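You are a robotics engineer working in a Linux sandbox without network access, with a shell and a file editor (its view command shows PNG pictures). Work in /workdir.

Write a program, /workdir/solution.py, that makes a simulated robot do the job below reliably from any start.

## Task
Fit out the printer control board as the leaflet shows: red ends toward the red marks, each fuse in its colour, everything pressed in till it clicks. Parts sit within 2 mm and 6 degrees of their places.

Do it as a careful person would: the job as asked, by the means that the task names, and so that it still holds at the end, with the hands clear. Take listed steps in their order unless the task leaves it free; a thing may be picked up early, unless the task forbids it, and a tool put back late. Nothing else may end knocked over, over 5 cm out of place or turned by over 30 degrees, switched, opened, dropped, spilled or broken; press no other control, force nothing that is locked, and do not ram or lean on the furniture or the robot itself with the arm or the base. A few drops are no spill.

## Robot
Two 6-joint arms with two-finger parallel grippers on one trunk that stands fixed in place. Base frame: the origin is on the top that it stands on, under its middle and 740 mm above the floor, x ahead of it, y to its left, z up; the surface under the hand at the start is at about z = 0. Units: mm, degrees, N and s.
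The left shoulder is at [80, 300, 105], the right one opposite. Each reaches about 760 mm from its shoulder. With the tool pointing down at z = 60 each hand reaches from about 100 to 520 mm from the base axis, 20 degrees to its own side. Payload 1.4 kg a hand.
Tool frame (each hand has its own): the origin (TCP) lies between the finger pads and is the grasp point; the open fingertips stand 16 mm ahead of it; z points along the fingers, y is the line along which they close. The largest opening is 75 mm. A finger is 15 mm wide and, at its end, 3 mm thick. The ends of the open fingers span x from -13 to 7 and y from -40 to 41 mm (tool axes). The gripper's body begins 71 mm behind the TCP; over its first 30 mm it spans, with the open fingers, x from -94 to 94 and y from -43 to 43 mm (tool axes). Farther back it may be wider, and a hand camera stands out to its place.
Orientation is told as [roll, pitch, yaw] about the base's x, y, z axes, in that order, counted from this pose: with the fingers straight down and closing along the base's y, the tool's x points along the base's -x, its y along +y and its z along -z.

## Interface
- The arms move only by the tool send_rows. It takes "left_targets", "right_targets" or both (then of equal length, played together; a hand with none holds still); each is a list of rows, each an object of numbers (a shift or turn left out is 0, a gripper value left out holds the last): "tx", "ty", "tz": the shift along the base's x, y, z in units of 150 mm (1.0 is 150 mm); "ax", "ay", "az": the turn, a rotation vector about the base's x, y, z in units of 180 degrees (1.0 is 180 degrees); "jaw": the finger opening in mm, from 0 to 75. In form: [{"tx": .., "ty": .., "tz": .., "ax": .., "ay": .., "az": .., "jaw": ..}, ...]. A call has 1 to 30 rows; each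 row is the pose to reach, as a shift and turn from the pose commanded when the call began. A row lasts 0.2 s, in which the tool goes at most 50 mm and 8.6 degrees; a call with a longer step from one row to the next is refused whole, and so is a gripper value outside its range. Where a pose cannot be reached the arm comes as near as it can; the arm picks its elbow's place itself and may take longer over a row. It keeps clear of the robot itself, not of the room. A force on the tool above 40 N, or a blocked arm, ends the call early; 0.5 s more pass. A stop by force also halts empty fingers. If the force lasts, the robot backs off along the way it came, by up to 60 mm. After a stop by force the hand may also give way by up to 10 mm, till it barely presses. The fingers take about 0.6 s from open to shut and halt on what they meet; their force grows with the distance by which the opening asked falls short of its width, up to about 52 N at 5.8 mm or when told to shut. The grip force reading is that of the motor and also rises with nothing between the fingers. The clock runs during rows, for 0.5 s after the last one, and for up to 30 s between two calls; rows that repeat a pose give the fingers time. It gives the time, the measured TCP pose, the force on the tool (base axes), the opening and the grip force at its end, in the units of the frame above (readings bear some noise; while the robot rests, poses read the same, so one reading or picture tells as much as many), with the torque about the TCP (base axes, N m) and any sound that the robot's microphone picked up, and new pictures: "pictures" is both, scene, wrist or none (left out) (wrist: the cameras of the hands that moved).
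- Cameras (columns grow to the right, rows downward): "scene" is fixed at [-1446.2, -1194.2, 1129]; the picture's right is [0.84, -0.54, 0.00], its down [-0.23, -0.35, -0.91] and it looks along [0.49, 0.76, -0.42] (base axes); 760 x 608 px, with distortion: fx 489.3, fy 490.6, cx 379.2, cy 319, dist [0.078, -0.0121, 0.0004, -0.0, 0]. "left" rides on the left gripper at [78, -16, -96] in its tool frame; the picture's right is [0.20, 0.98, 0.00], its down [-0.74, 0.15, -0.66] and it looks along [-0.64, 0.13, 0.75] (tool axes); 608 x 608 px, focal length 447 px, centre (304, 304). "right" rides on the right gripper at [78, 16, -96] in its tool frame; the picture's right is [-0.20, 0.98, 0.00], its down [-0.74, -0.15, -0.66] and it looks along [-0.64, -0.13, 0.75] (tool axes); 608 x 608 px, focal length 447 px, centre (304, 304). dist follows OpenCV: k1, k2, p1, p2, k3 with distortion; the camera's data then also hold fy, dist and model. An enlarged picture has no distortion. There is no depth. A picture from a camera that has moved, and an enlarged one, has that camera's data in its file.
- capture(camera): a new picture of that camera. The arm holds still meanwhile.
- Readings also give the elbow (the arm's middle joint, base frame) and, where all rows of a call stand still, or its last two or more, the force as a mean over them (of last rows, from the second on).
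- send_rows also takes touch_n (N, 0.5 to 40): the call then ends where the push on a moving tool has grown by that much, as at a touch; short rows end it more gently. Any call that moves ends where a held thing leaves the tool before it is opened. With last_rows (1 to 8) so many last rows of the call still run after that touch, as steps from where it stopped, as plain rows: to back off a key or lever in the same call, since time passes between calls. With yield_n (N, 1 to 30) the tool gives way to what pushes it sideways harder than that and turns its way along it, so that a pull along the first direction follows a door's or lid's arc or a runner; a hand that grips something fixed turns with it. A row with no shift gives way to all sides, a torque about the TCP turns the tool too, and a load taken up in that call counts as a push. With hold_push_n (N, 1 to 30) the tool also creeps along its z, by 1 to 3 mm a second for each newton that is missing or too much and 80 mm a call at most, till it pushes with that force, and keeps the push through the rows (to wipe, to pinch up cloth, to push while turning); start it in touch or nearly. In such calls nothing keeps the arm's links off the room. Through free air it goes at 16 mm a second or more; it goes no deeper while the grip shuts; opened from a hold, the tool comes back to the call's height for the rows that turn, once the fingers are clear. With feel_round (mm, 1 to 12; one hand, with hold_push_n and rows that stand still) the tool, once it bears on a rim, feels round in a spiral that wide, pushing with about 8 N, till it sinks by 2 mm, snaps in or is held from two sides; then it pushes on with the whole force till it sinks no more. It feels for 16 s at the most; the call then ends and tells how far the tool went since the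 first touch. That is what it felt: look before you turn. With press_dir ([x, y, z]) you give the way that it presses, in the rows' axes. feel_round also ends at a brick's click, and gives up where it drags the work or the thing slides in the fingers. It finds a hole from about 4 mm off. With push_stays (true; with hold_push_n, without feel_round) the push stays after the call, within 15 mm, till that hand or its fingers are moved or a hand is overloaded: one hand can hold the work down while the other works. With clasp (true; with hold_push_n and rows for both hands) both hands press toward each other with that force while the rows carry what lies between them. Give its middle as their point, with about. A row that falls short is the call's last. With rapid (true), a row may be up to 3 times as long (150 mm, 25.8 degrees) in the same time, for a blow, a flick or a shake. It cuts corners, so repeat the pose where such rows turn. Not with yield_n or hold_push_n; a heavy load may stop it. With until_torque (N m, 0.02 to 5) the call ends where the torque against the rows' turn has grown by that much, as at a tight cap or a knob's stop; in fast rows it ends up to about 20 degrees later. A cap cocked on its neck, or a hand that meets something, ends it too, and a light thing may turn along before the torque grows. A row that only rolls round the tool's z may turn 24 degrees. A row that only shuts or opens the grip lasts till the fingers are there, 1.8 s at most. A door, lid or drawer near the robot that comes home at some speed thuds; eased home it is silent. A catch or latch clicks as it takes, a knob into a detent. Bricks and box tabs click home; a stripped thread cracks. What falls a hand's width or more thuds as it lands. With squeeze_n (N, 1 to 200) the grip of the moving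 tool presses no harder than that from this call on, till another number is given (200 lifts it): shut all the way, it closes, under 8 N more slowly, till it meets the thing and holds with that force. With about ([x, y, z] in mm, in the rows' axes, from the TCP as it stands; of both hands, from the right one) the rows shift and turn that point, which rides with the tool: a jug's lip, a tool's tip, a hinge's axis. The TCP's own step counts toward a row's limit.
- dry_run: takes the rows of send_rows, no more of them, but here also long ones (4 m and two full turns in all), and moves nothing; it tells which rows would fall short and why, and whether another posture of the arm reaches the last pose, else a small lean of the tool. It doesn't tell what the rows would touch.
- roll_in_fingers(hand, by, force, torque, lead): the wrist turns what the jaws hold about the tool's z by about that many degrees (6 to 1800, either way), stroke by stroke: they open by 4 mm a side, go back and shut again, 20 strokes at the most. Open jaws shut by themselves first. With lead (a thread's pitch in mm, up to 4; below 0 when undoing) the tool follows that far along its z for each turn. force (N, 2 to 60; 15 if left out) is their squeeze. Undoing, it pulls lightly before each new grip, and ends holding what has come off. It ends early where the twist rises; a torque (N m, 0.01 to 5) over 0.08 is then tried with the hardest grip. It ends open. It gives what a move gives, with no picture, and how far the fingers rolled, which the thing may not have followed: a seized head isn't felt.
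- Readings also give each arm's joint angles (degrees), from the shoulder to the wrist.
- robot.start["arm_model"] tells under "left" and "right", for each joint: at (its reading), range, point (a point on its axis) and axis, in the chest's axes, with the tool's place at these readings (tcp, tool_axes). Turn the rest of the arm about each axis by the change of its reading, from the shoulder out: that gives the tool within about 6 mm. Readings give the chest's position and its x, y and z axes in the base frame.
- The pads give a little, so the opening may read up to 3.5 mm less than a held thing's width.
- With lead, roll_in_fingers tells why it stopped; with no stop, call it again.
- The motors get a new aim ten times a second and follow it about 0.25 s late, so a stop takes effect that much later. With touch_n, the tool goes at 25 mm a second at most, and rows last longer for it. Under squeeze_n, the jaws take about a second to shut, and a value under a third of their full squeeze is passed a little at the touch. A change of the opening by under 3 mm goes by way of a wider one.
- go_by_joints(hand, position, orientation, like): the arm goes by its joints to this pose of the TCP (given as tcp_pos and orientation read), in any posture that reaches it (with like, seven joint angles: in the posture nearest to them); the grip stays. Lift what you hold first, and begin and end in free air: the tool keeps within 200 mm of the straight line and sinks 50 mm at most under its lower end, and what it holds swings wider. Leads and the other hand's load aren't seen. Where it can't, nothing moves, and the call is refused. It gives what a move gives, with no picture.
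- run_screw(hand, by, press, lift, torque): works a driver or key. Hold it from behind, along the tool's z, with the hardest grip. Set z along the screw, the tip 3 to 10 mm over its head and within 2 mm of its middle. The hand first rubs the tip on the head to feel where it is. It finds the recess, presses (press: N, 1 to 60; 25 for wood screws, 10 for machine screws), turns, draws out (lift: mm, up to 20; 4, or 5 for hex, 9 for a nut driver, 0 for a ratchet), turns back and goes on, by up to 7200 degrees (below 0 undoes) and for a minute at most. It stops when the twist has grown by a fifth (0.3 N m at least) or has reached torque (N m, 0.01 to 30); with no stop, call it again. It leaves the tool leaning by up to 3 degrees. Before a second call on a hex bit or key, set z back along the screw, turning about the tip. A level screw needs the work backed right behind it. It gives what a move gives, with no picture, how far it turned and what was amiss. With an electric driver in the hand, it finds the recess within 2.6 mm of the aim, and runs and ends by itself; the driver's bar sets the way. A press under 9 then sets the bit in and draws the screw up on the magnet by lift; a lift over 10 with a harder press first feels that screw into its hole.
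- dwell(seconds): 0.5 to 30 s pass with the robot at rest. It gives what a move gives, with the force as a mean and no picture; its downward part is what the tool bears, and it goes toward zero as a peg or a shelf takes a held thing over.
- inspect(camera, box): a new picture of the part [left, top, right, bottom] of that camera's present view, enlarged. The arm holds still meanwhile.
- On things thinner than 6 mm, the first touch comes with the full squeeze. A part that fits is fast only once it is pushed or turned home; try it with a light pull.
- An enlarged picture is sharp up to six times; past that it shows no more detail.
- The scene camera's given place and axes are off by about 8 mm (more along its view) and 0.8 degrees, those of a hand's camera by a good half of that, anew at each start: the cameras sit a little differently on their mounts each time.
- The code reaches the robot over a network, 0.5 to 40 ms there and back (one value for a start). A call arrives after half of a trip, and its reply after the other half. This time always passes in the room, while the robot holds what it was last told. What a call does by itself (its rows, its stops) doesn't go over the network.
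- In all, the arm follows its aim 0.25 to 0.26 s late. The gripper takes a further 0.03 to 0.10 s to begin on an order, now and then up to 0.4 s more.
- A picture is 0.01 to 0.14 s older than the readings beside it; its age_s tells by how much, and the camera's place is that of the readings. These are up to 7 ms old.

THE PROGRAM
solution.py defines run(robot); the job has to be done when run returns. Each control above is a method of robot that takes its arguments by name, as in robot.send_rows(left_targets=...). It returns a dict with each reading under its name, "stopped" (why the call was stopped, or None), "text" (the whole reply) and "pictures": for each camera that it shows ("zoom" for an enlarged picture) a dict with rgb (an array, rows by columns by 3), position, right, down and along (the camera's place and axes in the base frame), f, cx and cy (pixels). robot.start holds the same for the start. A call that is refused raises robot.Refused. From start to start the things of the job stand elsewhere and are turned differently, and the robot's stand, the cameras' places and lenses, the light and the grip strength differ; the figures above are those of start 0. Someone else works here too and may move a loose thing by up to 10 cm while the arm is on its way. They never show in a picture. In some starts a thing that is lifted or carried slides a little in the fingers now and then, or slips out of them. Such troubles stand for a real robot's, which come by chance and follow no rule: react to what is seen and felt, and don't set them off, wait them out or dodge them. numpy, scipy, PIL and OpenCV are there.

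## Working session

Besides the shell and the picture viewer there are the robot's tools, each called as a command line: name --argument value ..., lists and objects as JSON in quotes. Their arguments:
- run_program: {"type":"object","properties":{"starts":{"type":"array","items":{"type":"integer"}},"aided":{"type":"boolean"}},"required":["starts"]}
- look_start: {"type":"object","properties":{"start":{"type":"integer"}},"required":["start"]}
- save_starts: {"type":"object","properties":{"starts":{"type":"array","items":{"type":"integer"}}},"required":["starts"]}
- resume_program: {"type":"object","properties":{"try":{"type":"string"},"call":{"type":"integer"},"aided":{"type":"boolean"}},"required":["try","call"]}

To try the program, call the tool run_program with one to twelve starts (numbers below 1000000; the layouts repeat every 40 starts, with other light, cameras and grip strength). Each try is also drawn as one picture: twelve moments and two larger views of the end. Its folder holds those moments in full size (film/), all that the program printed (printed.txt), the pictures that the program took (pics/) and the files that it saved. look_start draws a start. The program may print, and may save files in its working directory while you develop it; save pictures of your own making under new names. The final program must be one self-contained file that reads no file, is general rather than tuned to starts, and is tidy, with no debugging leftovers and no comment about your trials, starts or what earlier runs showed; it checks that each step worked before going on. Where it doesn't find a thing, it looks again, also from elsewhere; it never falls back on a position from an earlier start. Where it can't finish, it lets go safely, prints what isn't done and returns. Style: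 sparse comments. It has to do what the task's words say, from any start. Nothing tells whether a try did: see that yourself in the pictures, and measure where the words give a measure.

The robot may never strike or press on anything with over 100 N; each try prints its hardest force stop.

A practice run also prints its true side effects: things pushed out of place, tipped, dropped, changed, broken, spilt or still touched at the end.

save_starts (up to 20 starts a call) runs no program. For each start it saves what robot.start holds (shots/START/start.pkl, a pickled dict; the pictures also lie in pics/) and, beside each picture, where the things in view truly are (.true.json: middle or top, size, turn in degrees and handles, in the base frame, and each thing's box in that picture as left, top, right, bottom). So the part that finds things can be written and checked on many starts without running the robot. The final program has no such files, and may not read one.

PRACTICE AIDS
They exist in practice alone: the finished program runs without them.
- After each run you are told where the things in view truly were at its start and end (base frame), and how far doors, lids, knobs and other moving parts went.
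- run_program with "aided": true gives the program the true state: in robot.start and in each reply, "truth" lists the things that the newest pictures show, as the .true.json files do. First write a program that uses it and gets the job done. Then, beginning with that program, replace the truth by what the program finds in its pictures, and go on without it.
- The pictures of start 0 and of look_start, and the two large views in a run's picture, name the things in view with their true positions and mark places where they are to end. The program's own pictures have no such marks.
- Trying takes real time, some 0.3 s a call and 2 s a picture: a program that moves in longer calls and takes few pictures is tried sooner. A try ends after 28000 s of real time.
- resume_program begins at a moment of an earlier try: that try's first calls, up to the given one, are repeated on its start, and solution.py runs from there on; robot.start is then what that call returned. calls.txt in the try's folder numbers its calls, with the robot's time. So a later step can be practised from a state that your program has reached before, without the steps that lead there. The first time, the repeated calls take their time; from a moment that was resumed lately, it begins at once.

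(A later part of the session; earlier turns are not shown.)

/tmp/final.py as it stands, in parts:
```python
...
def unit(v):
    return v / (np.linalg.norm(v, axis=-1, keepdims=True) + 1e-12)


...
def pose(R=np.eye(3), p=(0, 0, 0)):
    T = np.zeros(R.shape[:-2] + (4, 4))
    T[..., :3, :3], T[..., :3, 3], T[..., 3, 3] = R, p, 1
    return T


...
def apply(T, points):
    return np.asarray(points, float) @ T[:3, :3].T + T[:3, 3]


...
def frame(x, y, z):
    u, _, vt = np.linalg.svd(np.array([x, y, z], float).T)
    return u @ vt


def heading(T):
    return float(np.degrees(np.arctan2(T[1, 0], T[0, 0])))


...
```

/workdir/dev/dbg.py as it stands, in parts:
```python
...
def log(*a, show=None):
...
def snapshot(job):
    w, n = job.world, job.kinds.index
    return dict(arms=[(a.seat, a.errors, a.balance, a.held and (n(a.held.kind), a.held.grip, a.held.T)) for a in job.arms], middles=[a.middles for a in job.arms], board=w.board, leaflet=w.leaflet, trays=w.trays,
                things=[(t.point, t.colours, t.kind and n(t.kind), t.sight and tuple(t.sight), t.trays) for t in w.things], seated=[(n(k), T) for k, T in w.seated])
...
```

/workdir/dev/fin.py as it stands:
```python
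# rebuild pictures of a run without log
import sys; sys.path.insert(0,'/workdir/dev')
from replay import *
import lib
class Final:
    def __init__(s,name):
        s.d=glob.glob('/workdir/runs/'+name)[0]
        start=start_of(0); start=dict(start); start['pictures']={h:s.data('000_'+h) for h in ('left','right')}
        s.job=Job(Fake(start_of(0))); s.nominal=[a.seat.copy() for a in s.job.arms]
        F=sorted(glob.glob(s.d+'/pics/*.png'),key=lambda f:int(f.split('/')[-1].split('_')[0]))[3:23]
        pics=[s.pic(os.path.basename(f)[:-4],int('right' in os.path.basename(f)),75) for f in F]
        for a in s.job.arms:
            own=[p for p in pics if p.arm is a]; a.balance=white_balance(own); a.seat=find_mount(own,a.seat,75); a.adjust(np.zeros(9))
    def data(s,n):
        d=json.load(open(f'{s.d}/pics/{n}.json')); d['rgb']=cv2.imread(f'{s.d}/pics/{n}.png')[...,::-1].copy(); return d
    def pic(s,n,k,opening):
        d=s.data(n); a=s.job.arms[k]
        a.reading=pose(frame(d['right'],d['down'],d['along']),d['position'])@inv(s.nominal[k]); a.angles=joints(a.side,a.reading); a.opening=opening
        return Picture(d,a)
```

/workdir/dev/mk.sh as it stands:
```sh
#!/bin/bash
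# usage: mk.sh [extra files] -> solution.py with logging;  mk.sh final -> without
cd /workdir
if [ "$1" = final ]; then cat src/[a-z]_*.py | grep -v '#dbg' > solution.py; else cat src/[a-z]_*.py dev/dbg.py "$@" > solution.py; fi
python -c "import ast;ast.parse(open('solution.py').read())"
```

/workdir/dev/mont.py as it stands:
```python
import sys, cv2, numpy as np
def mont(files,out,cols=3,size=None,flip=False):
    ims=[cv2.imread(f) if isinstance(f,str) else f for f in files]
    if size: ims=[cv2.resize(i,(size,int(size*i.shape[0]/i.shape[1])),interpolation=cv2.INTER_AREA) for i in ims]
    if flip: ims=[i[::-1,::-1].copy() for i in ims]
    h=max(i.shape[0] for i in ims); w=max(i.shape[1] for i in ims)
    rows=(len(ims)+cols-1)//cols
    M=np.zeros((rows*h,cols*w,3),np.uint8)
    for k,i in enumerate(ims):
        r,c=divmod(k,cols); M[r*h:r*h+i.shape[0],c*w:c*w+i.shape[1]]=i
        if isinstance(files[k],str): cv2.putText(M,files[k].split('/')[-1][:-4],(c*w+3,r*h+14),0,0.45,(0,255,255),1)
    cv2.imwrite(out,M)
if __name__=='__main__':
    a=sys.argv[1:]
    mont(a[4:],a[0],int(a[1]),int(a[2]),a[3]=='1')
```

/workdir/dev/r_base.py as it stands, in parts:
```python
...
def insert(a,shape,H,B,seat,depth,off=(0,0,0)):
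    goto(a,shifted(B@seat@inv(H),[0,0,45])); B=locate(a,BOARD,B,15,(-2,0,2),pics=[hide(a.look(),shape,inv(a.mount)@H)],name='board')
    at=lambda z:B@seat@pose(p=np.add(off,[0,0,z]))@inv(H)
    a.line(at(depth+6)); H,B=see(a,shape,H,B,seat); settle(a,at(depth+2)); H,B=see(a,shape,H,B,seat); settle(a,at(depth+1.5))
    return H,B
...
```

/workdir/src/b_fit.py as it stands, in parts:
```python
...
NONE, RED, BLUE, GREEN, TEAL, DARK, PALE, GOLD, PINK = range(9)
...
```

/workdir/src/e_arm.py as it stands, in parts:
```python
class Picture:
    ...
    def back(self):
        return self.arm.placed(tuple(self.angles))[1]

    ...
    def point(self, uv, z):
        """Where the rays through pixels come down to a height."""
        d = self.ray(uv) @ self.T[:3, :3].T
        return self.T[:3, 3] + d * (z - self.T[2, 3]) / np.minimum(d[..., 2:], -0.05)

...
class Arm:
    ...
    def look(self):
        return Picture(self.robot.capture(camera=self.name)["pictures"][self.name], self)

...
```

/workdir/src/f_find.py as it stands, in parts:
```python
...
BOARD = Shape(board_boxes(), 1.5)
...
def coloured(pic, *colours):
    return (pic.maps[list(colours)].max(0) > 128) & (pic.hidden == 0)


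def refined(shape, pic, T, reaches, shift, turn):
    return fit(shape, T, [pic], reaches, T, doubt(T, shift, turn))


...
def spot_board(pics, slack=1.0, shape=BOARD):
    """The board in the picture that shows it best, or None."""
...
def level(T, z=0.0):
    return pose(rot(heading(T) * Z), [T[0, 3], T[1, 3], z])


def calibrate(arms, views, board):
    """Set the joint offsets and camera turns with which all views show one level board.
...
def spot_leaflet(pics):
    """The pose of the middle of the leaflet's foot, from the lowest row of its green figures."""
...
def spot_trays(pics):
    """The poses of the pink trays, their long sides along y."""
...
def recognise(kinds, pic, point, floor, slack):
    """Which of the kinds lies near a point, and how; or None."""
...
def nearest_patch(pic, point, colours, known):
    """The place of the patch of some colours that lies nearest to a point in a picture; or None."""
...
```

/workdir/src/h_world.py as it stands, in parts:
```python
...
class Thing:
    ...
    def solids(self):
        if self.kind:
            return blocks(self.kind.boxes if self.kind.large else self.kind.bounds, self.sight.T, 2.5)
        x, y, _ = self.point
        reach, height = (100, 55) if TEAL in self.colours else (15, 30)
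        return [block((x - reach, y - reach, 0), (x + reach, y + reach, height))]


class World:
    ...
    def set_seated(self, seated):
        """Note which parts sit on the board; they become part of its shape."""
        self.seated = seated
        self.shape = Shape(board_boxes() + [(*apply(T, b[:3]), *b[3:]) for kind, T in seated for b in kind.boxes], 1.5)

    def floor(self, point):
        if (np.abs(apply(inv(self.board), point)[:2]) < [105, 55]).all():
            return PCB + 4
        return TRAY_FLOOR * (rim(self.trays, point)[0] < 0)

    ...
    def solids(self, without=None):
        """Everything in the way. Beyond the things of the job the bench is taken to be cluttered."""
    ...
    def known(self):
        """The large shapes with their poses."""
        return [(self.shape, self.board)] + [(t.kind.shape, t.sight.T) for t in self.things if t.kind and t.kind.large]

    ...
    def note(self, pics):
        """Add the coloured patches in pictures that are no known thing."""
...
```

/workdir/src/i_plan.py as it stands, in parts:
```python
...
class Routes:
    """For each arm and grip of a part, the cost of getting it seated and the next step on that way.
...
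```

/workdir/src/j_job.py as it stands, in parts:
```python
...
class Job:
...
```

View /tmp/m.png

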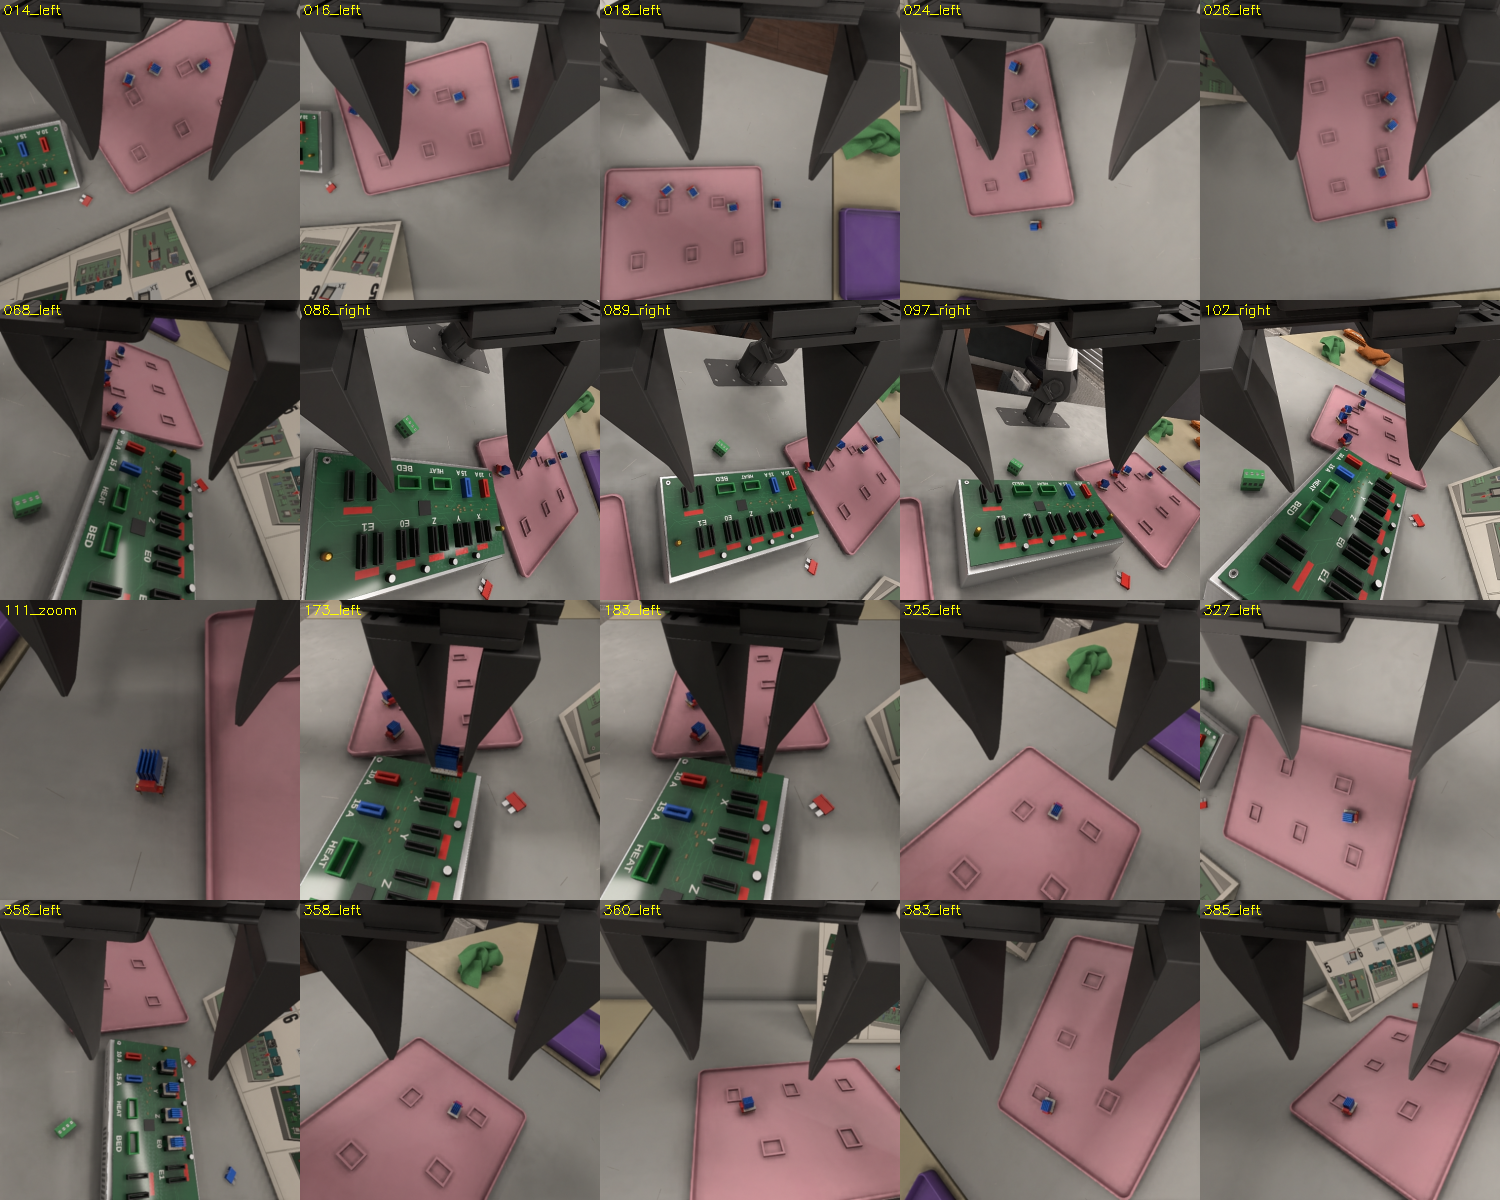

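```bash
cd /workdir; cat src/i_plan.py; sed -n '/def pick/,/def goal/p' src/j_job.py
```

```text
# ---------------------------------------------------------------- planning

RANDOM = np.random.default_rng(0)
PARK = np.array([-35.0, -25, 100, 80, 90, 0])
LEANS = np.array([rot(lean * rot(way * Z) @ X) @ rot(yaw * Z) @ DOWN for lean in (0, 14, 28, 42)
                  for way in range(0, 360, 45 if lean else 360) for yaw in range(0, 360, 15)])


def raised(T, height):
    return shifted(T, height * Z)


def eased(arm, T):
    """The pose, leant toward or away from the arm's base as little as it takes to be in reach."""
    axis = np.cross(unit(T[:3, 3] - arm.base), Z)
    options = np.array([turned(T, rot(axis * lean), T[:3, 3]) for lean in sorted(range(-30, 50, 2), key=abs)])
    return options[np.minimum(arm.solve(options)[1], 2).argmax()]


def body(arm, q):
    """The solids of an arm at some joint readings."""
    T, places = links(arm.side, q + arm.offsets)
    solids = hand_solids(T, arm.opening, arm.opening)
    for a, b in zip(places, places[1:]):
        solids.append(block((-45, -45, -45), (45, 45, np.linalg.norm(b - a) + 45)) @ inv(pose(turn_onto(Z, b - a), a)))
    return solids


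def room(arm, q, solids, opening):
    """The clearance of an arm and what it holds, for rows of joint readings."""
    T, places = links(arm.side, q + arm.offsets)
    load = np.zeros((0, 5))
    if arm.held:
        shape = arm.held.kind.shape
        grid = itertools.product(*(np.linspace(a, b, int((b - a) / 25) + 2) for a, b in zip(shape.low, shape.high)))
        load = np.array([[*apply(arm.held.T, p), 0, 0] for p in grid])
    return clearance(np.hstack([hand_spheres(T, opening, load), link_spheres(places)]), solids)


def detours(arm, q):
    """Postures by way of which an arm may leave another one, or come to it."""
    T = arm.tool(q)
    back = T @ pose(p=-70 * Z)
    options = [arm.solve(eased(arm, P)) for P in (raised(T, 50), raised(T, 110), back, raised(back, 80))]
    return [np.r_[np.clip(q[0], -60, 25), PARK[1:5], q[5]]] + [k for k, margin in options if margin > 0]


def find_way(arm, start, goal, solids, opening):
    """The stops on a way by the joints to a goal, and how much clearance it lacks."""
    ends = np.array([start, goal])
    tips, free, least = arm.tool(ends)[:, :3, 3], room(arm, ends, solids, opening), min(*arm.margin(ends), 0)

    def lack(a, b):
        q = np.linspace(a, b, int(np.abs(b - a).max() / 3) + 2)
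        away = np.linalg.norm(arm.tool(q)[:, None, :3, 3] - tips, axis=2)
        wanted = np.minimum((free + 0.15 * away).min(1), 20) - 1.5
        return max((wanted - room(arm, q, solids, opening)).max(), 2 * (least - arm.margin(q).min()), 0)

    spare = np.repeat(ends, 60, 0) + RANDOM.normal(0, 25, (120, 6))
    spare = spare[(arm.margin(spare) > 5) & (room(arm, spare, solids, opening) > 35)]
    knots = np.vstack([ends] + [detours(arm, q) for q in ends] + [RANDOM.permutation(spare)[:16]])
    cost, lacks = 30 + np.abs(knots[:, None] - knots).max(2), {}
    cost[:, len(knots) - len(spare[:16]):] += 150
    while True:
        before, way = dijkstra(cost, indices=0, return_predecessors=True)[1], [1]
        while way[0]:
            way.insert(0, before[way[0]])
        legs = list(zip(way, way[1:]))
        if all(leg in lacks for leg in legs):
            return knots[way[1:]], max(map(lacks.get, legs))
        for i, j in set(legs) - set(lacks):
            lacks[i, j] = lack(knots[i], knots[j])
            cost[i, j] += 100 * lacks[i, j]


def viewpoints(arm, point, distance, solids, spare=20):
    """Joint readings from which the camera has a clear view of a point, and the ways in which it then looks."""
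    T = pose(LEANS, point - LEANS @ apply(arm.mount, distance * unit(np.array([0, -0.28, 1]))))
    q, margin = arm.solve(T)
    eyes = (T @ arm.mount)[:, :3, 3]
    ok = (margin > 5) & (q[:, 1] > -50) & (q[:, 2] < 145) & (eyes[:, 2] - point[2] > 0.7 * distance)
    q, eyes = q[ok], eyes[ok]
    line = point + np.linspace(30 / distance, 1, 12)[:, None] * (eyes - point)[:, None]
    screens = np.array(solids)[distances(point, solids)[:, 0] > 0]
    ok = (room(arm, q, solids, 75) > spare) & (clearance(np.dstack([line, np.full(line.shape[:2], 6)]), screens) > 0)
    return q[ok], unit(point - eyes[ok])


def strain(arm, T, opening, stroke, solids, slack=0.0, pinch=False):
    """The cost of tool poses that are entered by a stroke from above; infinite if out of reach or blocked.

    The tips may stop short by a slack. For a pinch, nothing may lie between the fingers either."""
    cost = np.full(len(T), np.inf)
    k = np.flatnonzero((T[:, 2, 2] < -0.6) & (np.abs(T[:, 2, 1]) < 0.65))
    q, margin = arm.solve(T[k])
    margin = np.minimum(margin, arm.solve(raised(T[k], stroke))[1])
    ok = margin > 1.5
    k, q, margin = k[ok], q[ok], margin[ok]
    hand = hand_spheres(raised(T, np.reshape(slack, (-1, 1)))[k], opening[k], BETWEEN[:None if pinch else 0])
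    spheres = np.hstack([hand, link_spheres(links(arm.side, q)[1])])
    free = clearance(spheres, solids, 5)
    cramped = 5 * ramp(clearance(spheres[:, spheres[0, :, 3] > 10] if len(k) else spheres, TRUNK, 24), 24, 10)
    cramped += 3 * ramp(q[:, 2], 138, 152) + ramp(margin, 10, 1.5) + ramp(free, 2.5, 0)
    cost[k] = np.where(free > 0, cramped + 3 * T[k, 2, 1] ** 2, np.inf)
    return cost


def screened(arm, T, point, solids):
    """For tool poses, the cost of having a point hidden from the camera."""
    far = np.arange(8, 110, 4)
    line = point + unit((T @ arm.mount)[:, None, :3, 3] - point) * far[:, None]
    spheres = np.dstack([line, np.broadcast_to(5 * ramp(far, 25, 45), line.shape[:2])])
    return sum(2.5 * (clearance(part, solids, 1) < 0) for part in (spheres[:, far < 30], spheres[:, far > 30]))


def picking(arms, kind, T, solids):
    """The cost of taking a part up, by arm and grip."""
    tools, point = T @ kind.grips, apply(T, kind.shape.centre)
    return np.array([strain(arm, tools, kind.gapes, 14, solids, 2.5 * kind.shallow, not kind.large)
                     + kind.costs + screened(arm, tools, point, solids) for arm in arms])


def dragging(arms, thing, solids):
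    """How to drag a part to where it can be gripped: arm, tool pose, opening and shift; or None.

    A flat part is dragged under the shut fingertips, any other one between them at whatever angle."""
    kind, point = thing.kind, thing.point
    corners = apply(thing.sight.T, kind.shape.corners).reshape(-1, 3)
    low, high = corners[:, 2].min(), corners[:, 2].max()
    if high - low < 9:
        tip = apply(thing.sight.T, [0, 0, 11.5]) + 2 * Z
        opening, dislike = np.zeros(len(LEANS)), 8 * (1 + LEANS[:, 2, 2])
    else:
        tip = point + (high - 9 - point[2]) * Z
        body = corners[corners[:, 2] > tip[2] - 5]
        opening = 2 * np.abs((body - tip) @ LEANS[:, :, 1].T).max(0) + 8
        dislike = 20 * LEANS[:, 2, 1] ** 2 + opening / 8
    T = pose(LEANS, tip - 16 * LEANS[:, :, 2])
    start = dislike + [strain(arm, T, opening, 14, solids, 2, True) + screened(arm, T, point, solids) for arm in arms]
    outline, options = np.c_[corners[:, :2], np.full(len(corners), low + 5)], []
    for shift in (rot(way * Z) @ X * far for way in range(0, 360, 20) for far in (24, 50)):
        swept = np.vstack([outline + unit(shift) * far for far in np.arange(12, np.linalg.norm(shift) + 5, 4)])
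        if distances(swept, solids).min() > 0:
            whole, part = (picking(arms, kind, shifted(thing.sight.T, shift * s), solids).min() for s in (1, 0.6))
            cost = whole + min(part, 8) / 2 + np.linalg.norm(shift) / 40
            for a, arm in enumerate(arms):
                k = np.argsort(start[a])[:30]
                total = cost + start[a, k] + strain(arm, shifted(T[k], shift), opening[k], 14, solids, 2)
                options.append((total.min(), arm, T[k[total.argmin()]], opening[k[total.argmin()]], shift))
    best = min(options, key=lambda option: option[0], default=[np.inf])
    return best[1:] if np.isfinite(best[0]) else None


def free_spots(world, solids, count=12, spacing=75):
    """Clear places on the mat or in a tray, those between the arms first."""
    grid = itertools.product(range(140, 460, 20), range(-340, 341, 20))
    points = np.array([[x, y, world.floor(np.array([x, y, 0.0]))] for x, y in grid])
    points = points[points[:, 2] < PCB]
    ring = np.array([[r * np.cos(a), r * np.sin(a), 4] for r in (8, 19, 30) for a in np.radians(range(0, 360, 30))])
    flat = distances(points[:, None] + ring, solids).min(0).reshape(len(points), -1).min(1) > 2
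    points = points[flat]
    merit = np.minimum(distances(points + 45 * Z, solids).min(0), 45)
    merit = merit - 0.05 * np.hypot(points[:, 0] - 280, points[:, 1])
    spots = []
    for point in points[np.argsort(-merit)]:
        if len(spots) < count and all(np.linalg.norm(point - other) > spacing for other in spots):
            spots.append(point)
    return spots


class Routes:
    """For each arm and grip of a part, the cost of getting it seated and the next step on that way.

    The steps are to seat it, to pass it to the other hand, or to put it down for a new grip. A part
    that is in the hand adds its true grip, last in the row; the steps that failed with it cost more."""

    def __init__(self, world, arms, kind, solids, held=None, failed=()):
        self.world, self.arms, self.kind, self.solids, self.held, self.failed = world, arms, kind, solids, held, failed
        rows = [*range(len(kind.grips)), *([held.grip] if held else [])]
        self.grips, self.widths, self.gapes = kind.grips[rows], kind.widths[rows], kind.gapes[rows]
        self.costs, self.shallow = kind.costs[rows], kind.shallow[rows]
        if held:
            self.grips[-1] = inv(held.T)
        self.value = np.full((2, len(self.grips)), np.inf)
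        self.steps = np.empty(self.value.shape, object)
        unsteady = 12 * self.shallow + 6 * (self.grips[:, 2, 2] > -0.77)
        for seat in (seat @ turn for seat in world.free_seats(kind) for turn in kind.turns):
            tools, point = world.board @ seat @ self.grips, (world.board @ seat)[:3, 3]
            cost = [strain(arm, tools, self.gapes - 3, kind.depth + 5, solids)
                    + 8 * ramp(unit((tools @ arm.mount)[:, :3, 3] - point)[:, 2], 0.6, 0.3) for arm in arms]
            self.offer("seat", cost + self.costs + unsteady, lambda a, g: seat)

    def offer(self, step, cost, target):
        cost[:, -1] += self.failed.count(step) * (3 + RANDOM.random())
        for a, g in zip(*np.nonzero(cost < self.value)):
            self.value[a, g], self.steps[a, g] = cost[a, g], (step, target(a, g))

    @cached_property
    def stations(self):
        """Poses in which the part could be put down, and the cost of each arm and grip there."""
        kind, places, costs = self.kind, [], []
        for spot in free_spots(self.world, self.solids, *((150, 25) if kind.large else ())):
            T = np.array([resting(kind.shape, down, yaw, spot[2], spot)
                          for down in kind.rests for yaw in range(0, 360, 30)])
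            if kind.large:
                line = np.c_[np.linspace(-90, 90, 10), np.zeros(10), np.full(10, 32)]
                T = T[clearance(np.array([np.c_[apply(P, line), np.full(10, 30)] for P in T]), self.solids) > 0]
            tools, n = (T[:, None] @ self.grips).reshape(-1, 4, 4), len(T)
            cost = [strain(arm, tools, np.tile(self.gapes, n), 14, self.solids, 2.5 * np.tile(self.shallow, n))
                    for arm in self.arms]
            places += list(T)
            costs.append(np.reshape(cost, (2, n, len(self.grips))))
        return places, costs

    def by_table(self):
        places, costs = self.stations
        if places:
            costs = np.concatenate(costs, 1) + (np.array(places)[:, 2, 2] < 0.9)[:, None]
            again = (costs + (self.costs + self.value)[:, None])[..., :len(self.kind.grips)].min((0, 2))
            total = costs + again[:, None] + 4
            total += self.failed.count("put") * RANDOM.random(len(places))[:, None]
            self.offer("put", total.min(1), lambda a, g: places[total[a, :, g].argmin()])

    def by_hand(self):
        passes = self.kind.passes
        if self.held:
            passes = np.vstack([passes, self.kind.passing(self.grips[-1], self.widths[-1])])
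        total = passes * (1 + self.failed.count("pass")) + self.value[::-1, None, :passes.shape[1]] + 5
        total += self.failed.count("pass") * RANDOM.random(passes.shape[1])
        self.offer("pass", total.min(2), lambda a, g: total[a, g].argmin())

    def best(self, start):
        """The index of the cheapest whole way, given the costs of starting by arm and grip; or None."""
        for widen, enough in ((self.by_table, 4.5), (self.by_hand, 6.5), (self.by_table, 10), (self.by_hand, 12)):
            if (start + self.value).min() < enough:
                break
            widen()
        total = start + self.value
        return np.unravel_index(total.argmin(), total.shape) if np.isfinite(total.min()) else None


def lodging(world, arm, solids):
    """A pose in which the part in a hand can be let go, however it then falls; or None."""
    shape, options = arm.held.kind.shape, []
    for spot in free_spots(world, solids):
        T = pose(LEANS, spot) @ arm.held.T
        T = shifted(T, (spot - T[:, :3, :3] @ shape.centre - T[:, :3, 3]) * [1, 1, 0])
        T = raised(T, spot[2] - (shape.corners.reshape(-1, 3) @ T[:, 2, :3].T + T[:, 2, 3]).min(0)[:, None])
        tools = T @ inv(arm.held.T)
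        cost = strain(arm, tools, np.full(len(T), arm.opening + 9), 14, solids, 3) - 3 * np.abs(T[:, 2, :3]).max(1)
        k = np.argsort(cost)[:40]
        cost = cost[k] + 9 * (room(arm, arm.solve(raised(tools[k], 3))[0], solids, arm.opening) < 0)
        options.append((cost.min(), T[k[cost.argmin()]]))
    cost, T = min(options, key=lambda option: option[0], default=(np.inf, None))
    return T if np.isfinite(cost) else None


def meeting(world, giver, given, taker, taken, solids):
    """A pose of a part in the air at which two arms can both hold it by their grips; or None."""
    F = pose(Rotation.random(40000, RANDOM).as_matrix(), RANDOM.uniform([200, -200, 80], [420, 200, 240], (40000, 3)))
    F = F[((F @ given)[:, 2, 2] < 0.3) & ((F @ taken)[:, 2, 2] < 0.3)]
    hands, back = ((giver, given), (taker, taken)), pose(p=-50 * Z)
    margin = np.min([arm.solve(F @ grip @ step)[1] for arm, grip in hands for step in (np.eye(4), back)], 0)
    over = (np.abs(apply(inv(world.board), F[:, :3, 3])[:, :2]) < [125, 75]).all(1)
    merit = np.minimum(margin, 25) - 0.1 * F[:, 2, 3] - 8 * over
    options = []
    for k in [k for k in np.argsort(-merit) if margin[k] > 4][:400]:
        pair = [(arm, arm.solve(np.array([F[k] @ grip, F[k] @ grip @ back]))[0]) for arm, grip in hands]
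        a, b = (link_spheres(links(arm.side, q[:1])[1])[0, :, :3] for arm, q in pair)
        apart = np.linalg.norm(a[:, None] - b, axis=2).min()
        if apart > 150 and min(room(arm, q, solids, 35).min() for arm, q in pair) > 25:
            ways = [find_way(arm, PARK, q[1], solids + body(other, p[0]), 35)
                    for (arm, q), (other, p) in (pair, pair[::-1])]
            options.append((max(lack for _, lack in ways), k))
            if options[-1][0] < 1 or len(options) > 20:
                break
    lack, k = min(options, default=(np.inf, 0))
    log("meeting", len(options), lack, F[k, :3, 3])  #dbg
    return F[k] if lack < 12 else None
    def pick(self, kind):
        """Take up the part of a kind that is easiest to get seated."""
        world, options = self.world, []
        for thing in [t for t in world.things if t.kind is kind]:
            failures = [cost for point, cost in self.tried if np.linalg.norm(point - thing.point) < 12]
            costs = picking(self.arms, kind, thing.sight.T, world.around(thing))
            options.append((thing, costs + sum(failures), failures))
        thing, start, failures = min(options, key=lambda option: option[1].min())
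        self.sought = thing
        best = np.isfinite(start.min()) and Routes(world, self.arms, kind, world.solids(thing)).best(start)
        if (not best or len(failures) % 3 == 2) and not kind.large:
            self.tried.append((thing.point, 0))
            self.dislodge(thing)
            return
        insist(best, f"no way to take the {kind.name}")
        arm, g = self.arms[best[0]], best[1]
        self.tried.append((thing.point, 3 * np.outer([a is arm for a in self.arms], kind.alike(g))))
        log("PICK", kind.name, thing.point, arm.name, g, kind.widths[g], start[best], (thing.sight.T @ kind.grips[g])[:3, 2])  #dbg

        def goal(height):
```

```bash
cd /workdir/runs/052_start450/pics; python /workdir/dev/mont.py /tmp/m.png 6 250 1 $(for n in 100_right 102_right 105_right 107_right 110_zoom 114_zoom 116_zoom 118_zoom 121_zoom 125_zoom 127_zoom 129_zoom 131_zoom 134_zoom 136_zoom 139_zoom 141_zoom 143_zoom 145_zoom 148_zoom 152_zoom 154_zoom 157_zoom 160_zoom 178_right 179_zoom 187_right 188_zoom 308_zoom 311_zoom 313_zoom 323_left 329_zoom 332_zoom 334_zoom 336_zoom; do echo $n.png; done)
```

```text
(no output)
```

View /tmp/m.png

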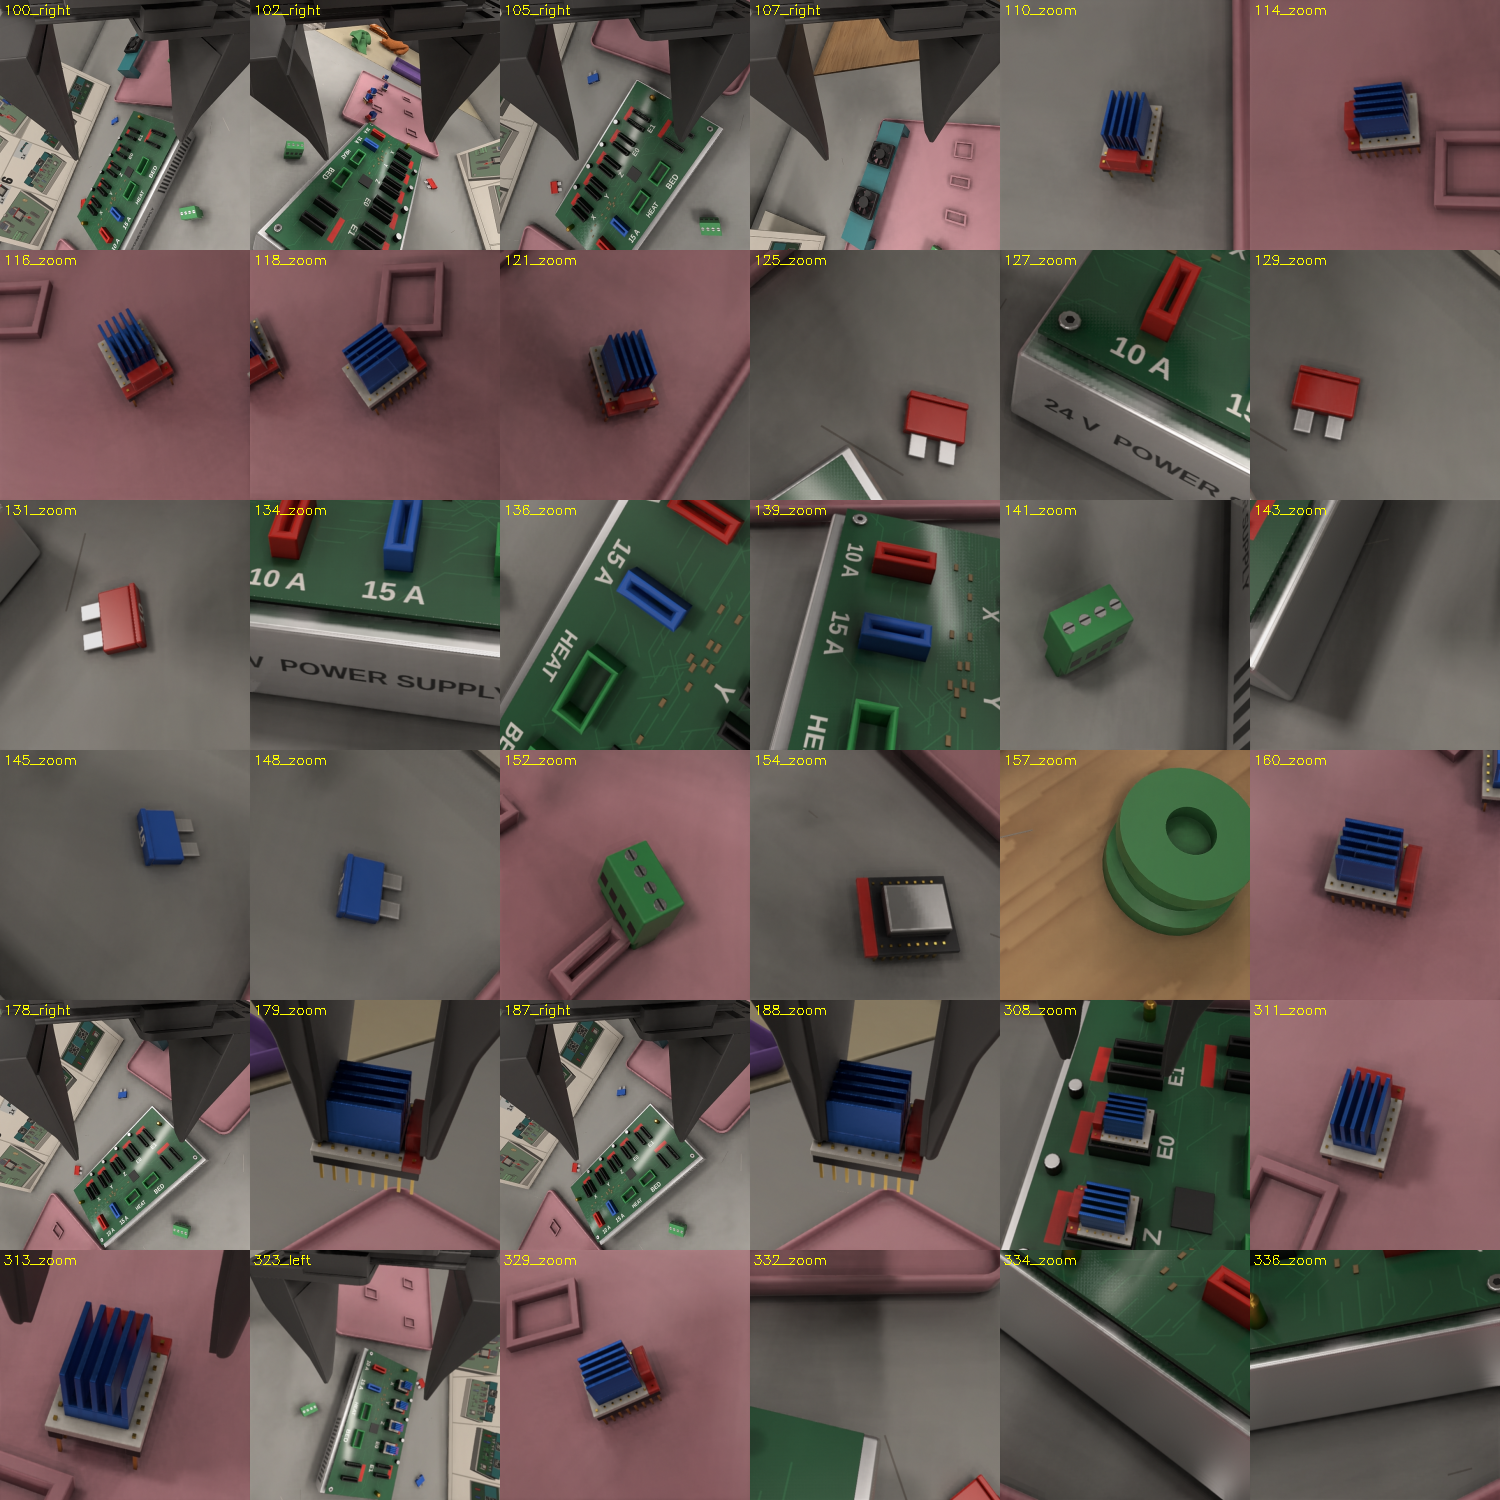

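```bash
cd /workdir; cat > /tmp/t6.py <<'E'
import sys; sys.path.insert(0,'/workdir/dev')
from fin import *
os.chdir('/tmp')
F=Final('052_start450'); j=F.job; w=j.world
lib.log=lambda *a,**k: print(*map(fmt,a))
N=[os.path.basename(f)[:-4] for f in sorted(glob.glob(F.d+'/pics/*.png'),key=lambda f:int(f.split('/')[-1].split('_')[0]))[3:]]
P=lambda n:F.pic(n,int('right' in n),75)
pics=[P(n) for n in N[:20]]; print([a.balance for a in j.arms])
w.board=level(spot_board(pics,4)); w.leaflet=spot_leaflet(pics); w.trays=spot_trays(pics); print(w.board[:3,3],heading(w.board))
views=[]
for n in N[20:32]:
    pic=P(n); b=spot_board([pic],4)
    if b is not None:
        T,spread,f=refined(BOARD,pic,b,(1.5,1.2,1),20,10); views.append((pic,pic.back@T,spread)); print(n,T[:3,3],heading(T),f)
    else: print(n,None)
w.board,m=calibrate(j.arms,views,w.board); print(w.board[:3,3],heading(w.board),m,[a.errors for a in j.arms])
w.leaflet,w.trays=spot_leaflet(pics),spot_trays(pics); w.note(pics); print(w.leaflet[:3,3],heading(w.leaflet),[T[:2,3] for T in w.trays]); print([(t.point.round(),t.colours) for t in w.things])
ims=[]
for n in N[32:37]:
    pic=P(n)
    for t in w.things:
        if TEAL in t.colours:
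            p=nearest_patch(pic,t.point,t.colours,w.known()); r=p is not None and recognise([j.kinds[5]],pic,p,w.floor(p),45)
            print(n,t.point,p,r and (r[1].found,r[1].T[:3,3],r[1].T[:3,2]))
    im=pic.rgb[...,::-1].copy(); im[coloured(pic,TEAL)]=(255,0,255); ims.append(im)
mont(ims,'/tmp/m.png',3,450,True)
w.things=[]; K=j.kinds[0]; w.set_seated([(K,s) for s in K.seats[:4]])
print('direct',Routes(w,j.arms,K,w.solids()).value.min(1))
pickle.dump(snapshot(j),open('/tmp/s450.pkl','wb'))
E
OMP_NUM_THREADS=1 python /tmp/t6.py
```

```text
[array([0.96, 0.99, 1.05], dtype=float32), array([0.96, 0.99, 1.05], dtype=float32)]
[338.94 150.34   0.  ] -101.46534699945923
057_left None
061_left [331.26 147.74  -0.26] -101.28060590174917 0.8668442640280772
065_left [336.3  138.7    5.15] -102.34964986776343 0.8725962063392857
068_left [331.87 140.15   4.25] -101.55771424352659 0.847854799551061
071_left [331.14 137.9   -0.46] -102.04372196548078 0.8507964698263922
073_left [334.62 143.18   0.13] -101.73036519400402 0.8849241748438894
078_right [339.8  129.55  -0.06] -102.72512662423466 0.9359073359073359
082_right [334.65 139.35  -6.41] -102.37784384027763 0.9617798554300306
086_right None
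089_right [336.55 129.48  -8.02] -102.9728870210481 0.8953579858379229
091_right None
095_right [329.48 132.07  -6.3 ] -102.84374202677866 0.9290484140233722
[330.57 156.86   0.  ] -97.80577840314669 [1.91 3.   1.5  0.76 0.29 0.86 0.68 0.32 1.58] [array([-2.24, -0.17,  0.22,  1.47,  0.39,  1.9 ,  0.18, -0.03,  0.17]), array([ 1.94,  0.14,  0.07, -3.05, -0.14, -3.52, -0.  , -0.04, -0.02])]
[510. 183.   0.] 2.0 [array([324.3, 450.4]), array([ 363.43, -129.92])]
[(array([449.,  59.,  12.]), {2}), (array([228., 159.,  12.]), {3}), (array([291., 325.,  12.]), {1, 2}), (array([336., -72.,  12.]), {3}), (array([437., 252.,  12.]), {1}), (array([ 440., -160.,   30.]), {4}), (array([267., 394.,  12.]), {1, 2}), (array([284., 527.,  12.]), {1, 2}), (array([261., 442.,  12.]), {1, 2}), (array([268., 623.,  12.]), {1, 2}), (array([ 201., -150.,   12.]), {1}), (array([357.,  95.,  12.]), {1}), (array([425.,  58.,  12.]), {2}), (array([  174., -1179.,    12.]), {1}), (array([  67., -515.,   12.]), {3})]
097_right [ 439.83 -159.73   30.  ] None False
100_right [ 439.83 -159.73   30.  ] [447.49 -47.11  30.  ] (np.float64(0.571034195231459), array([358.63, -18.86, 112.54]), array([-0.51, -0.68, -0.52]))
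102_right [ 439.83 -159.73   30.  ] None False
105_right [ 439.83 -159.73   30.  ] None False
107_right [ 439.83 -159.73   30.  ] [ 440.41 -153.46   30.  ] (np.float64(0.9422608156586118), array([ 439.23, -153.17,    6.45]), array([0.01, 0.  , 1.  ]))
direct [0.   0.06]
```

View /tmp/m.png

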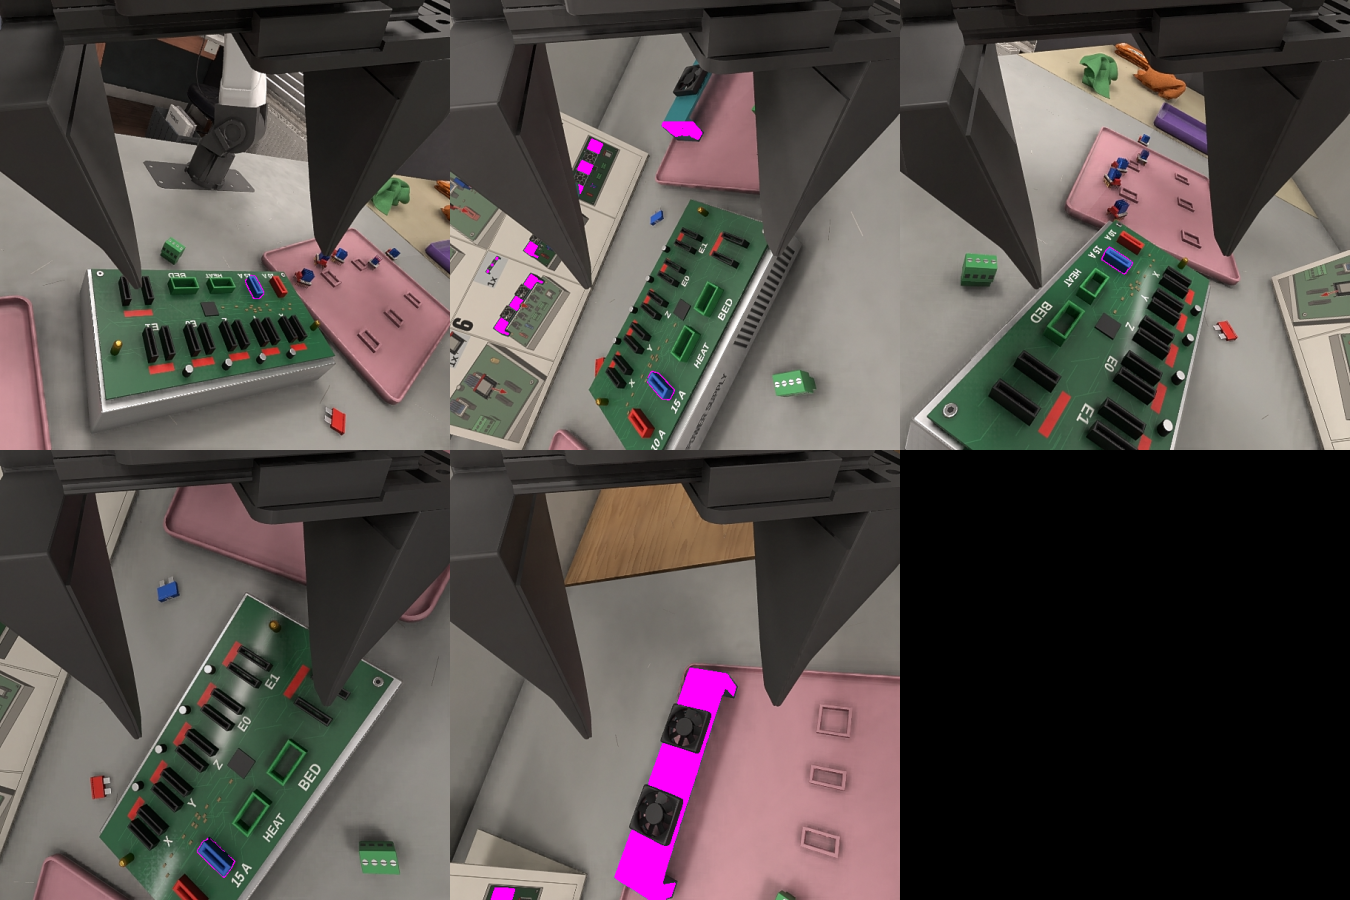

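```bash
cd /workdir; cat >> /tmp/t6.py <<'E'
for n in N[30:37]:
    pic=P(n); print(n,[apply(pic.T,d*unit(np.array([0,-0.28,1]))).round() for d in (230,300,320)],pic.angles)
for n in N[37:64]:
    d=F.data(n); C=pose(frame(d['right'],d['down'],d['along']),d['position']); r=unit(np.array([304-d['cx'],304-d['cy'],d['f']])); print(n,round(d['f']),apply(C,190*r).round())
E
OMP_NUM_THREADS=1 python /tmp/t6.py | tail -34; sed -n 60,125p runs/052_start450/calls.txt | tr '\n' ';'
```

```text
091_right [array([326., 158.,  36.]), array([328., 197., -22.]), array([328., 208., -39.])] [  68.07    8.9   111.8    23.48  105.34 -111.63]
095_right [array([321., 151., 110.]), array([337., 159.,  42.]), array([342., 162.,  23.])] [45.65 28.35 57.3  75.49 71.37 98.8 ]
097_right [array([358., 116.,  89.]), array([332., 158.,  40.]), array([324., 170.,  26.])] [  44.8    23.58   66.55   71.26   71.64 -110.7 ]
100_right [array([283., 152.,  88.]), array([331., 158.,  37.]), array([344., 160.,  23.])] [ 68.06   0.88 106.33  36.46 106.3  111.96]
102_right [array([331., 161.,  42.]), array([342., 210.,  -7.]), array([345., 224., -20.])] [ 64.85  25.48  75.51  54.9  100.11 -51.59]
105_right [array([332., 157.,  36.]), array([349., 181., -27.]), array([354., 188., -45.])] [40.09 18.35 99.1  34.   60.57 98.41]
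107_right [array([ 400., -150.,  114.]), array([ 433., -154.,   53.]), array([ 442., -156.,   35.])] [ 5.07 -7.1  98.11 68.64 71.94 72.54]
110_zoom 1478 [299. 625.  10.]
111_zoom 651 [307. 625.  14.]
114_zoom 1447 [310. 527.   8.]
116_zoom 1478 [281. 443.   9.]
118_zoom 1478 [284. 394.  10.]
119_zoom 670 [294. 391.  14.]
121_zoom 1494 [309. 328.  12.]
122_zoom 667 [316. 335.  17.]
125_zoom 1478 [444. 260.  10.]
127_zoom 1478 [324. 234.  10.]
129_zoom 1462 [465. 231.   8.]
131_zoom 1478 [440. 239.  -1.]
134_zoom 1915 [284. 200.  55.]
136_zoom 1494 [303. 195.  51.]
139_zoom 1462 [306. 199.  54.]
141_zoom 1431 [241. 164.   6.]
143_zoom 1494 [387.  59.   9.]
145_zoom 1494 [435.  46.  12.]
146_zoom 712 [447.  42.  20.]
148_zoom 1447 [463.  47.   8.]
149_zoom 632 [470.  60.  14.]
152_zoom 1478 [343. -77.  10.]
154_zoom 1462 [ 209. -150.    9.]
157_zoom 1943 [  44. -474.   67.]
160_zoom 2030 [277. 436.  29.]
163_zoom 2386 [299. 419. -12.]
166_zoom 2386 [305. 412. -19.]
60 116.1 s capture;61 119.6 s send_rows;62 125.9 s send_rows;63 125.9 s capture;64 133.8 s send_rows;65 135.5 s send_rows;66 135.5 s capture;67 143.4 s send_rows;68 144.7 s send_rows;69 144.7 s capture;70 155.8 s send_rows;71 155.8 s capture;72 157.1 s send_rows;73 157.1 s capture;74 164.6 s send_rows;75 165.5 s send_rows;76 165.5 s capture;77 172.6 s send_rows;78 172.6 s capture;79 179.8 s send_rows;80 179.8 s capture;81 185.9 s send_rows;82 185.9 s capture;83 192.4 s send_rows;84 192.4 s capture;85 198.1 s send_rows;86 198.1 s capture;87 200.5 s send_rows;88 202.4 s send_rows;89 202.4 s inspect;90 202.4 s inspect;91 205.4 s send_rows;92 205.4 s inspect;93 208.4 s send_rows;94 208.4 s inspect;95 211.3 s send_rows;96 211.3 s inspect;97 211.4 s inspect;98 215.3 s send_rows;99 215.3 s inspect;100 215.4 s inspect;101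 222.5 s send_rows;102 222.5 s inspect;103 224.7 s send_rows;104 224.7 s inspect;105 228.4 s send_rows;106 228.4 s inspect;107 232.2 s send_rows;108 232.2 s inspect;109 238.9 s send_rows;110 238.9 s inspect;111 246.8 s send_rows;112 246.8 s inspect;113 252.9 s send_rows;114 252.9 s inspect;115 257.5 s send_rows;116 257.5 s inspect;117 260.0 s send_rows;118 260.0 s inspect;119 263.8 s send_rows;120 263.8 s inspect;121 263.8 s inspect;122 265.8 s send_rows;123 265.8 s inspect;124 265.9 s inspect;125 269.0 s send_rows;
```

```bash
cd /workdir; cat runs/052_start450/printed.txt; sed -n 1,62p runs/052_start450/calls.txt | tr '\n' ';'; ls runs/052_start450/pics | head -30 | tr '\n' ' '; ls runs/052_start450/pics/*.png | awk -F/ '{print $NF}' | sort -n | head -45 | tr '\n' ' '
```

```text
Setback: the board is no longer where it was
Setback: the board is no longer where it was
Not fitted: stepper driver, blue fuse, red fuse, terminal block, terminal block, wireless module, fan bridge
1 2.2 s send_rows;2 4.1 s send_rows;3 6.8 s send_rows;4 6.8 s capture;5 7.7 s send_rows;6 7.7 s capture;7 9.2 s send_rows;8 9.2 s capture;9 11.3 s send_rows;10 11.3 s capture;11 13.7 s send_rows;12 13.7 s capture;13 15.0 s send_rows;14 15.0 s capture;15 16.5 s send_rows;16 16.5 s capture;17 18.2 s send_rows;18 18.2 s capture;19 24.7 s send_rows;20 27.2 s send_rows;21 27.2 s capture;22 28.8 s send_rows;23 28.8 s capture;24 33.5 s send_rows;25 36.2 s send_rows;26 36.2 s capture;27 37.1 s send_rows;28 37.1 s capture;29 38.4 s send_rows;30 38.4 s capture;31 40.4 s send_rows;32 40.4 s capture;33 42.7 s send_rows;34 42.7 s capture;35 44.0 s send_rows;36 44.0 s capture;37 45.5 s send_rows;38 45.5 s capture;39 47.0 s send_rows;40 47.0 s capture;41 53.6 s send_rows;42 55.9 s send_rows;43 55.9 s capture;44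 57.5 s send_rows;45 57.5 s capture;46 62.2 s send_rows;47 79.2 s send_rows;48 79.2 s capture;49 87.2 s send_rows;50 89.5 s send_rows;51 89.5 s capture;52 97.2 s send_rows;53 98.3 s send_rows;54 98.3 s capture;55 105.5 s send_rows;56 105.5 s capture;57 111.6 s send_rows;58 111.6 s capture;59 116.1 s send_rows;60 116.1 s capture;61 119.6 s send_rows;62 125.9 s send_rows;000_left.json 000_left.png 000_right.json 000_right.png 000_scene.json 000_scene.png 005_left.json 005_left.png 007_left.json 007_left.png 009_left.json 009_left.png 011_left.json 011_left.png 014_left.json 014_left.png 016_left.json 016_left.png 018_left.json 018_left.png 020_left.json 020_left.png 024_left.json 024_left.png 026_left.json 026_left.png 030_right.json 030_right.png 032_right.json 032_right.png 000_left.png 000_right.png 000_scene.png 005_left.png 007_left.png 009_left.png 011_left.png 014_left.png 016_left.png 018_left.png 020_left.png 024_left.png 026_left.png 030_right.png 032_right.png 034_right.png 037_right.png 039_right.png 041_right.png 044_right.png 046_right.png 050_right.png 052_right.png 057_left.png 061_left.png 065_left.png 068_left.png 071_left.png 073_left.png 078_right.png 082_right.png 086_right.png 089_right.png 091_right.png 095_right.png 097_right.png 100_right.png 102_right.png 105_right.png 107_right.png 110_zoom.png 111_zoom.png 114_zoom.png 116_zoom.png 118_zoom.png 
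```

```bash
cd /workdir; cat > dev/tr_stop.py <<'E'


_dislodge = Job.dislodge
def dislodge(self, thing):
    w = self.world
    log('STOP', [(t.kind and t.kind.name, t.point) for t in w.things], w.board[:3, 3], w.leaflet[:3, 3])
    self.arms[0].look(); self.arms[0].look()
    self.fit_out = lambda kind: False
    w.free_seats = lambda kind: []
Job.dislodge = dislodge
E
dev/mk.sh dev/tr_stop.py
```

```text
(no output)
```

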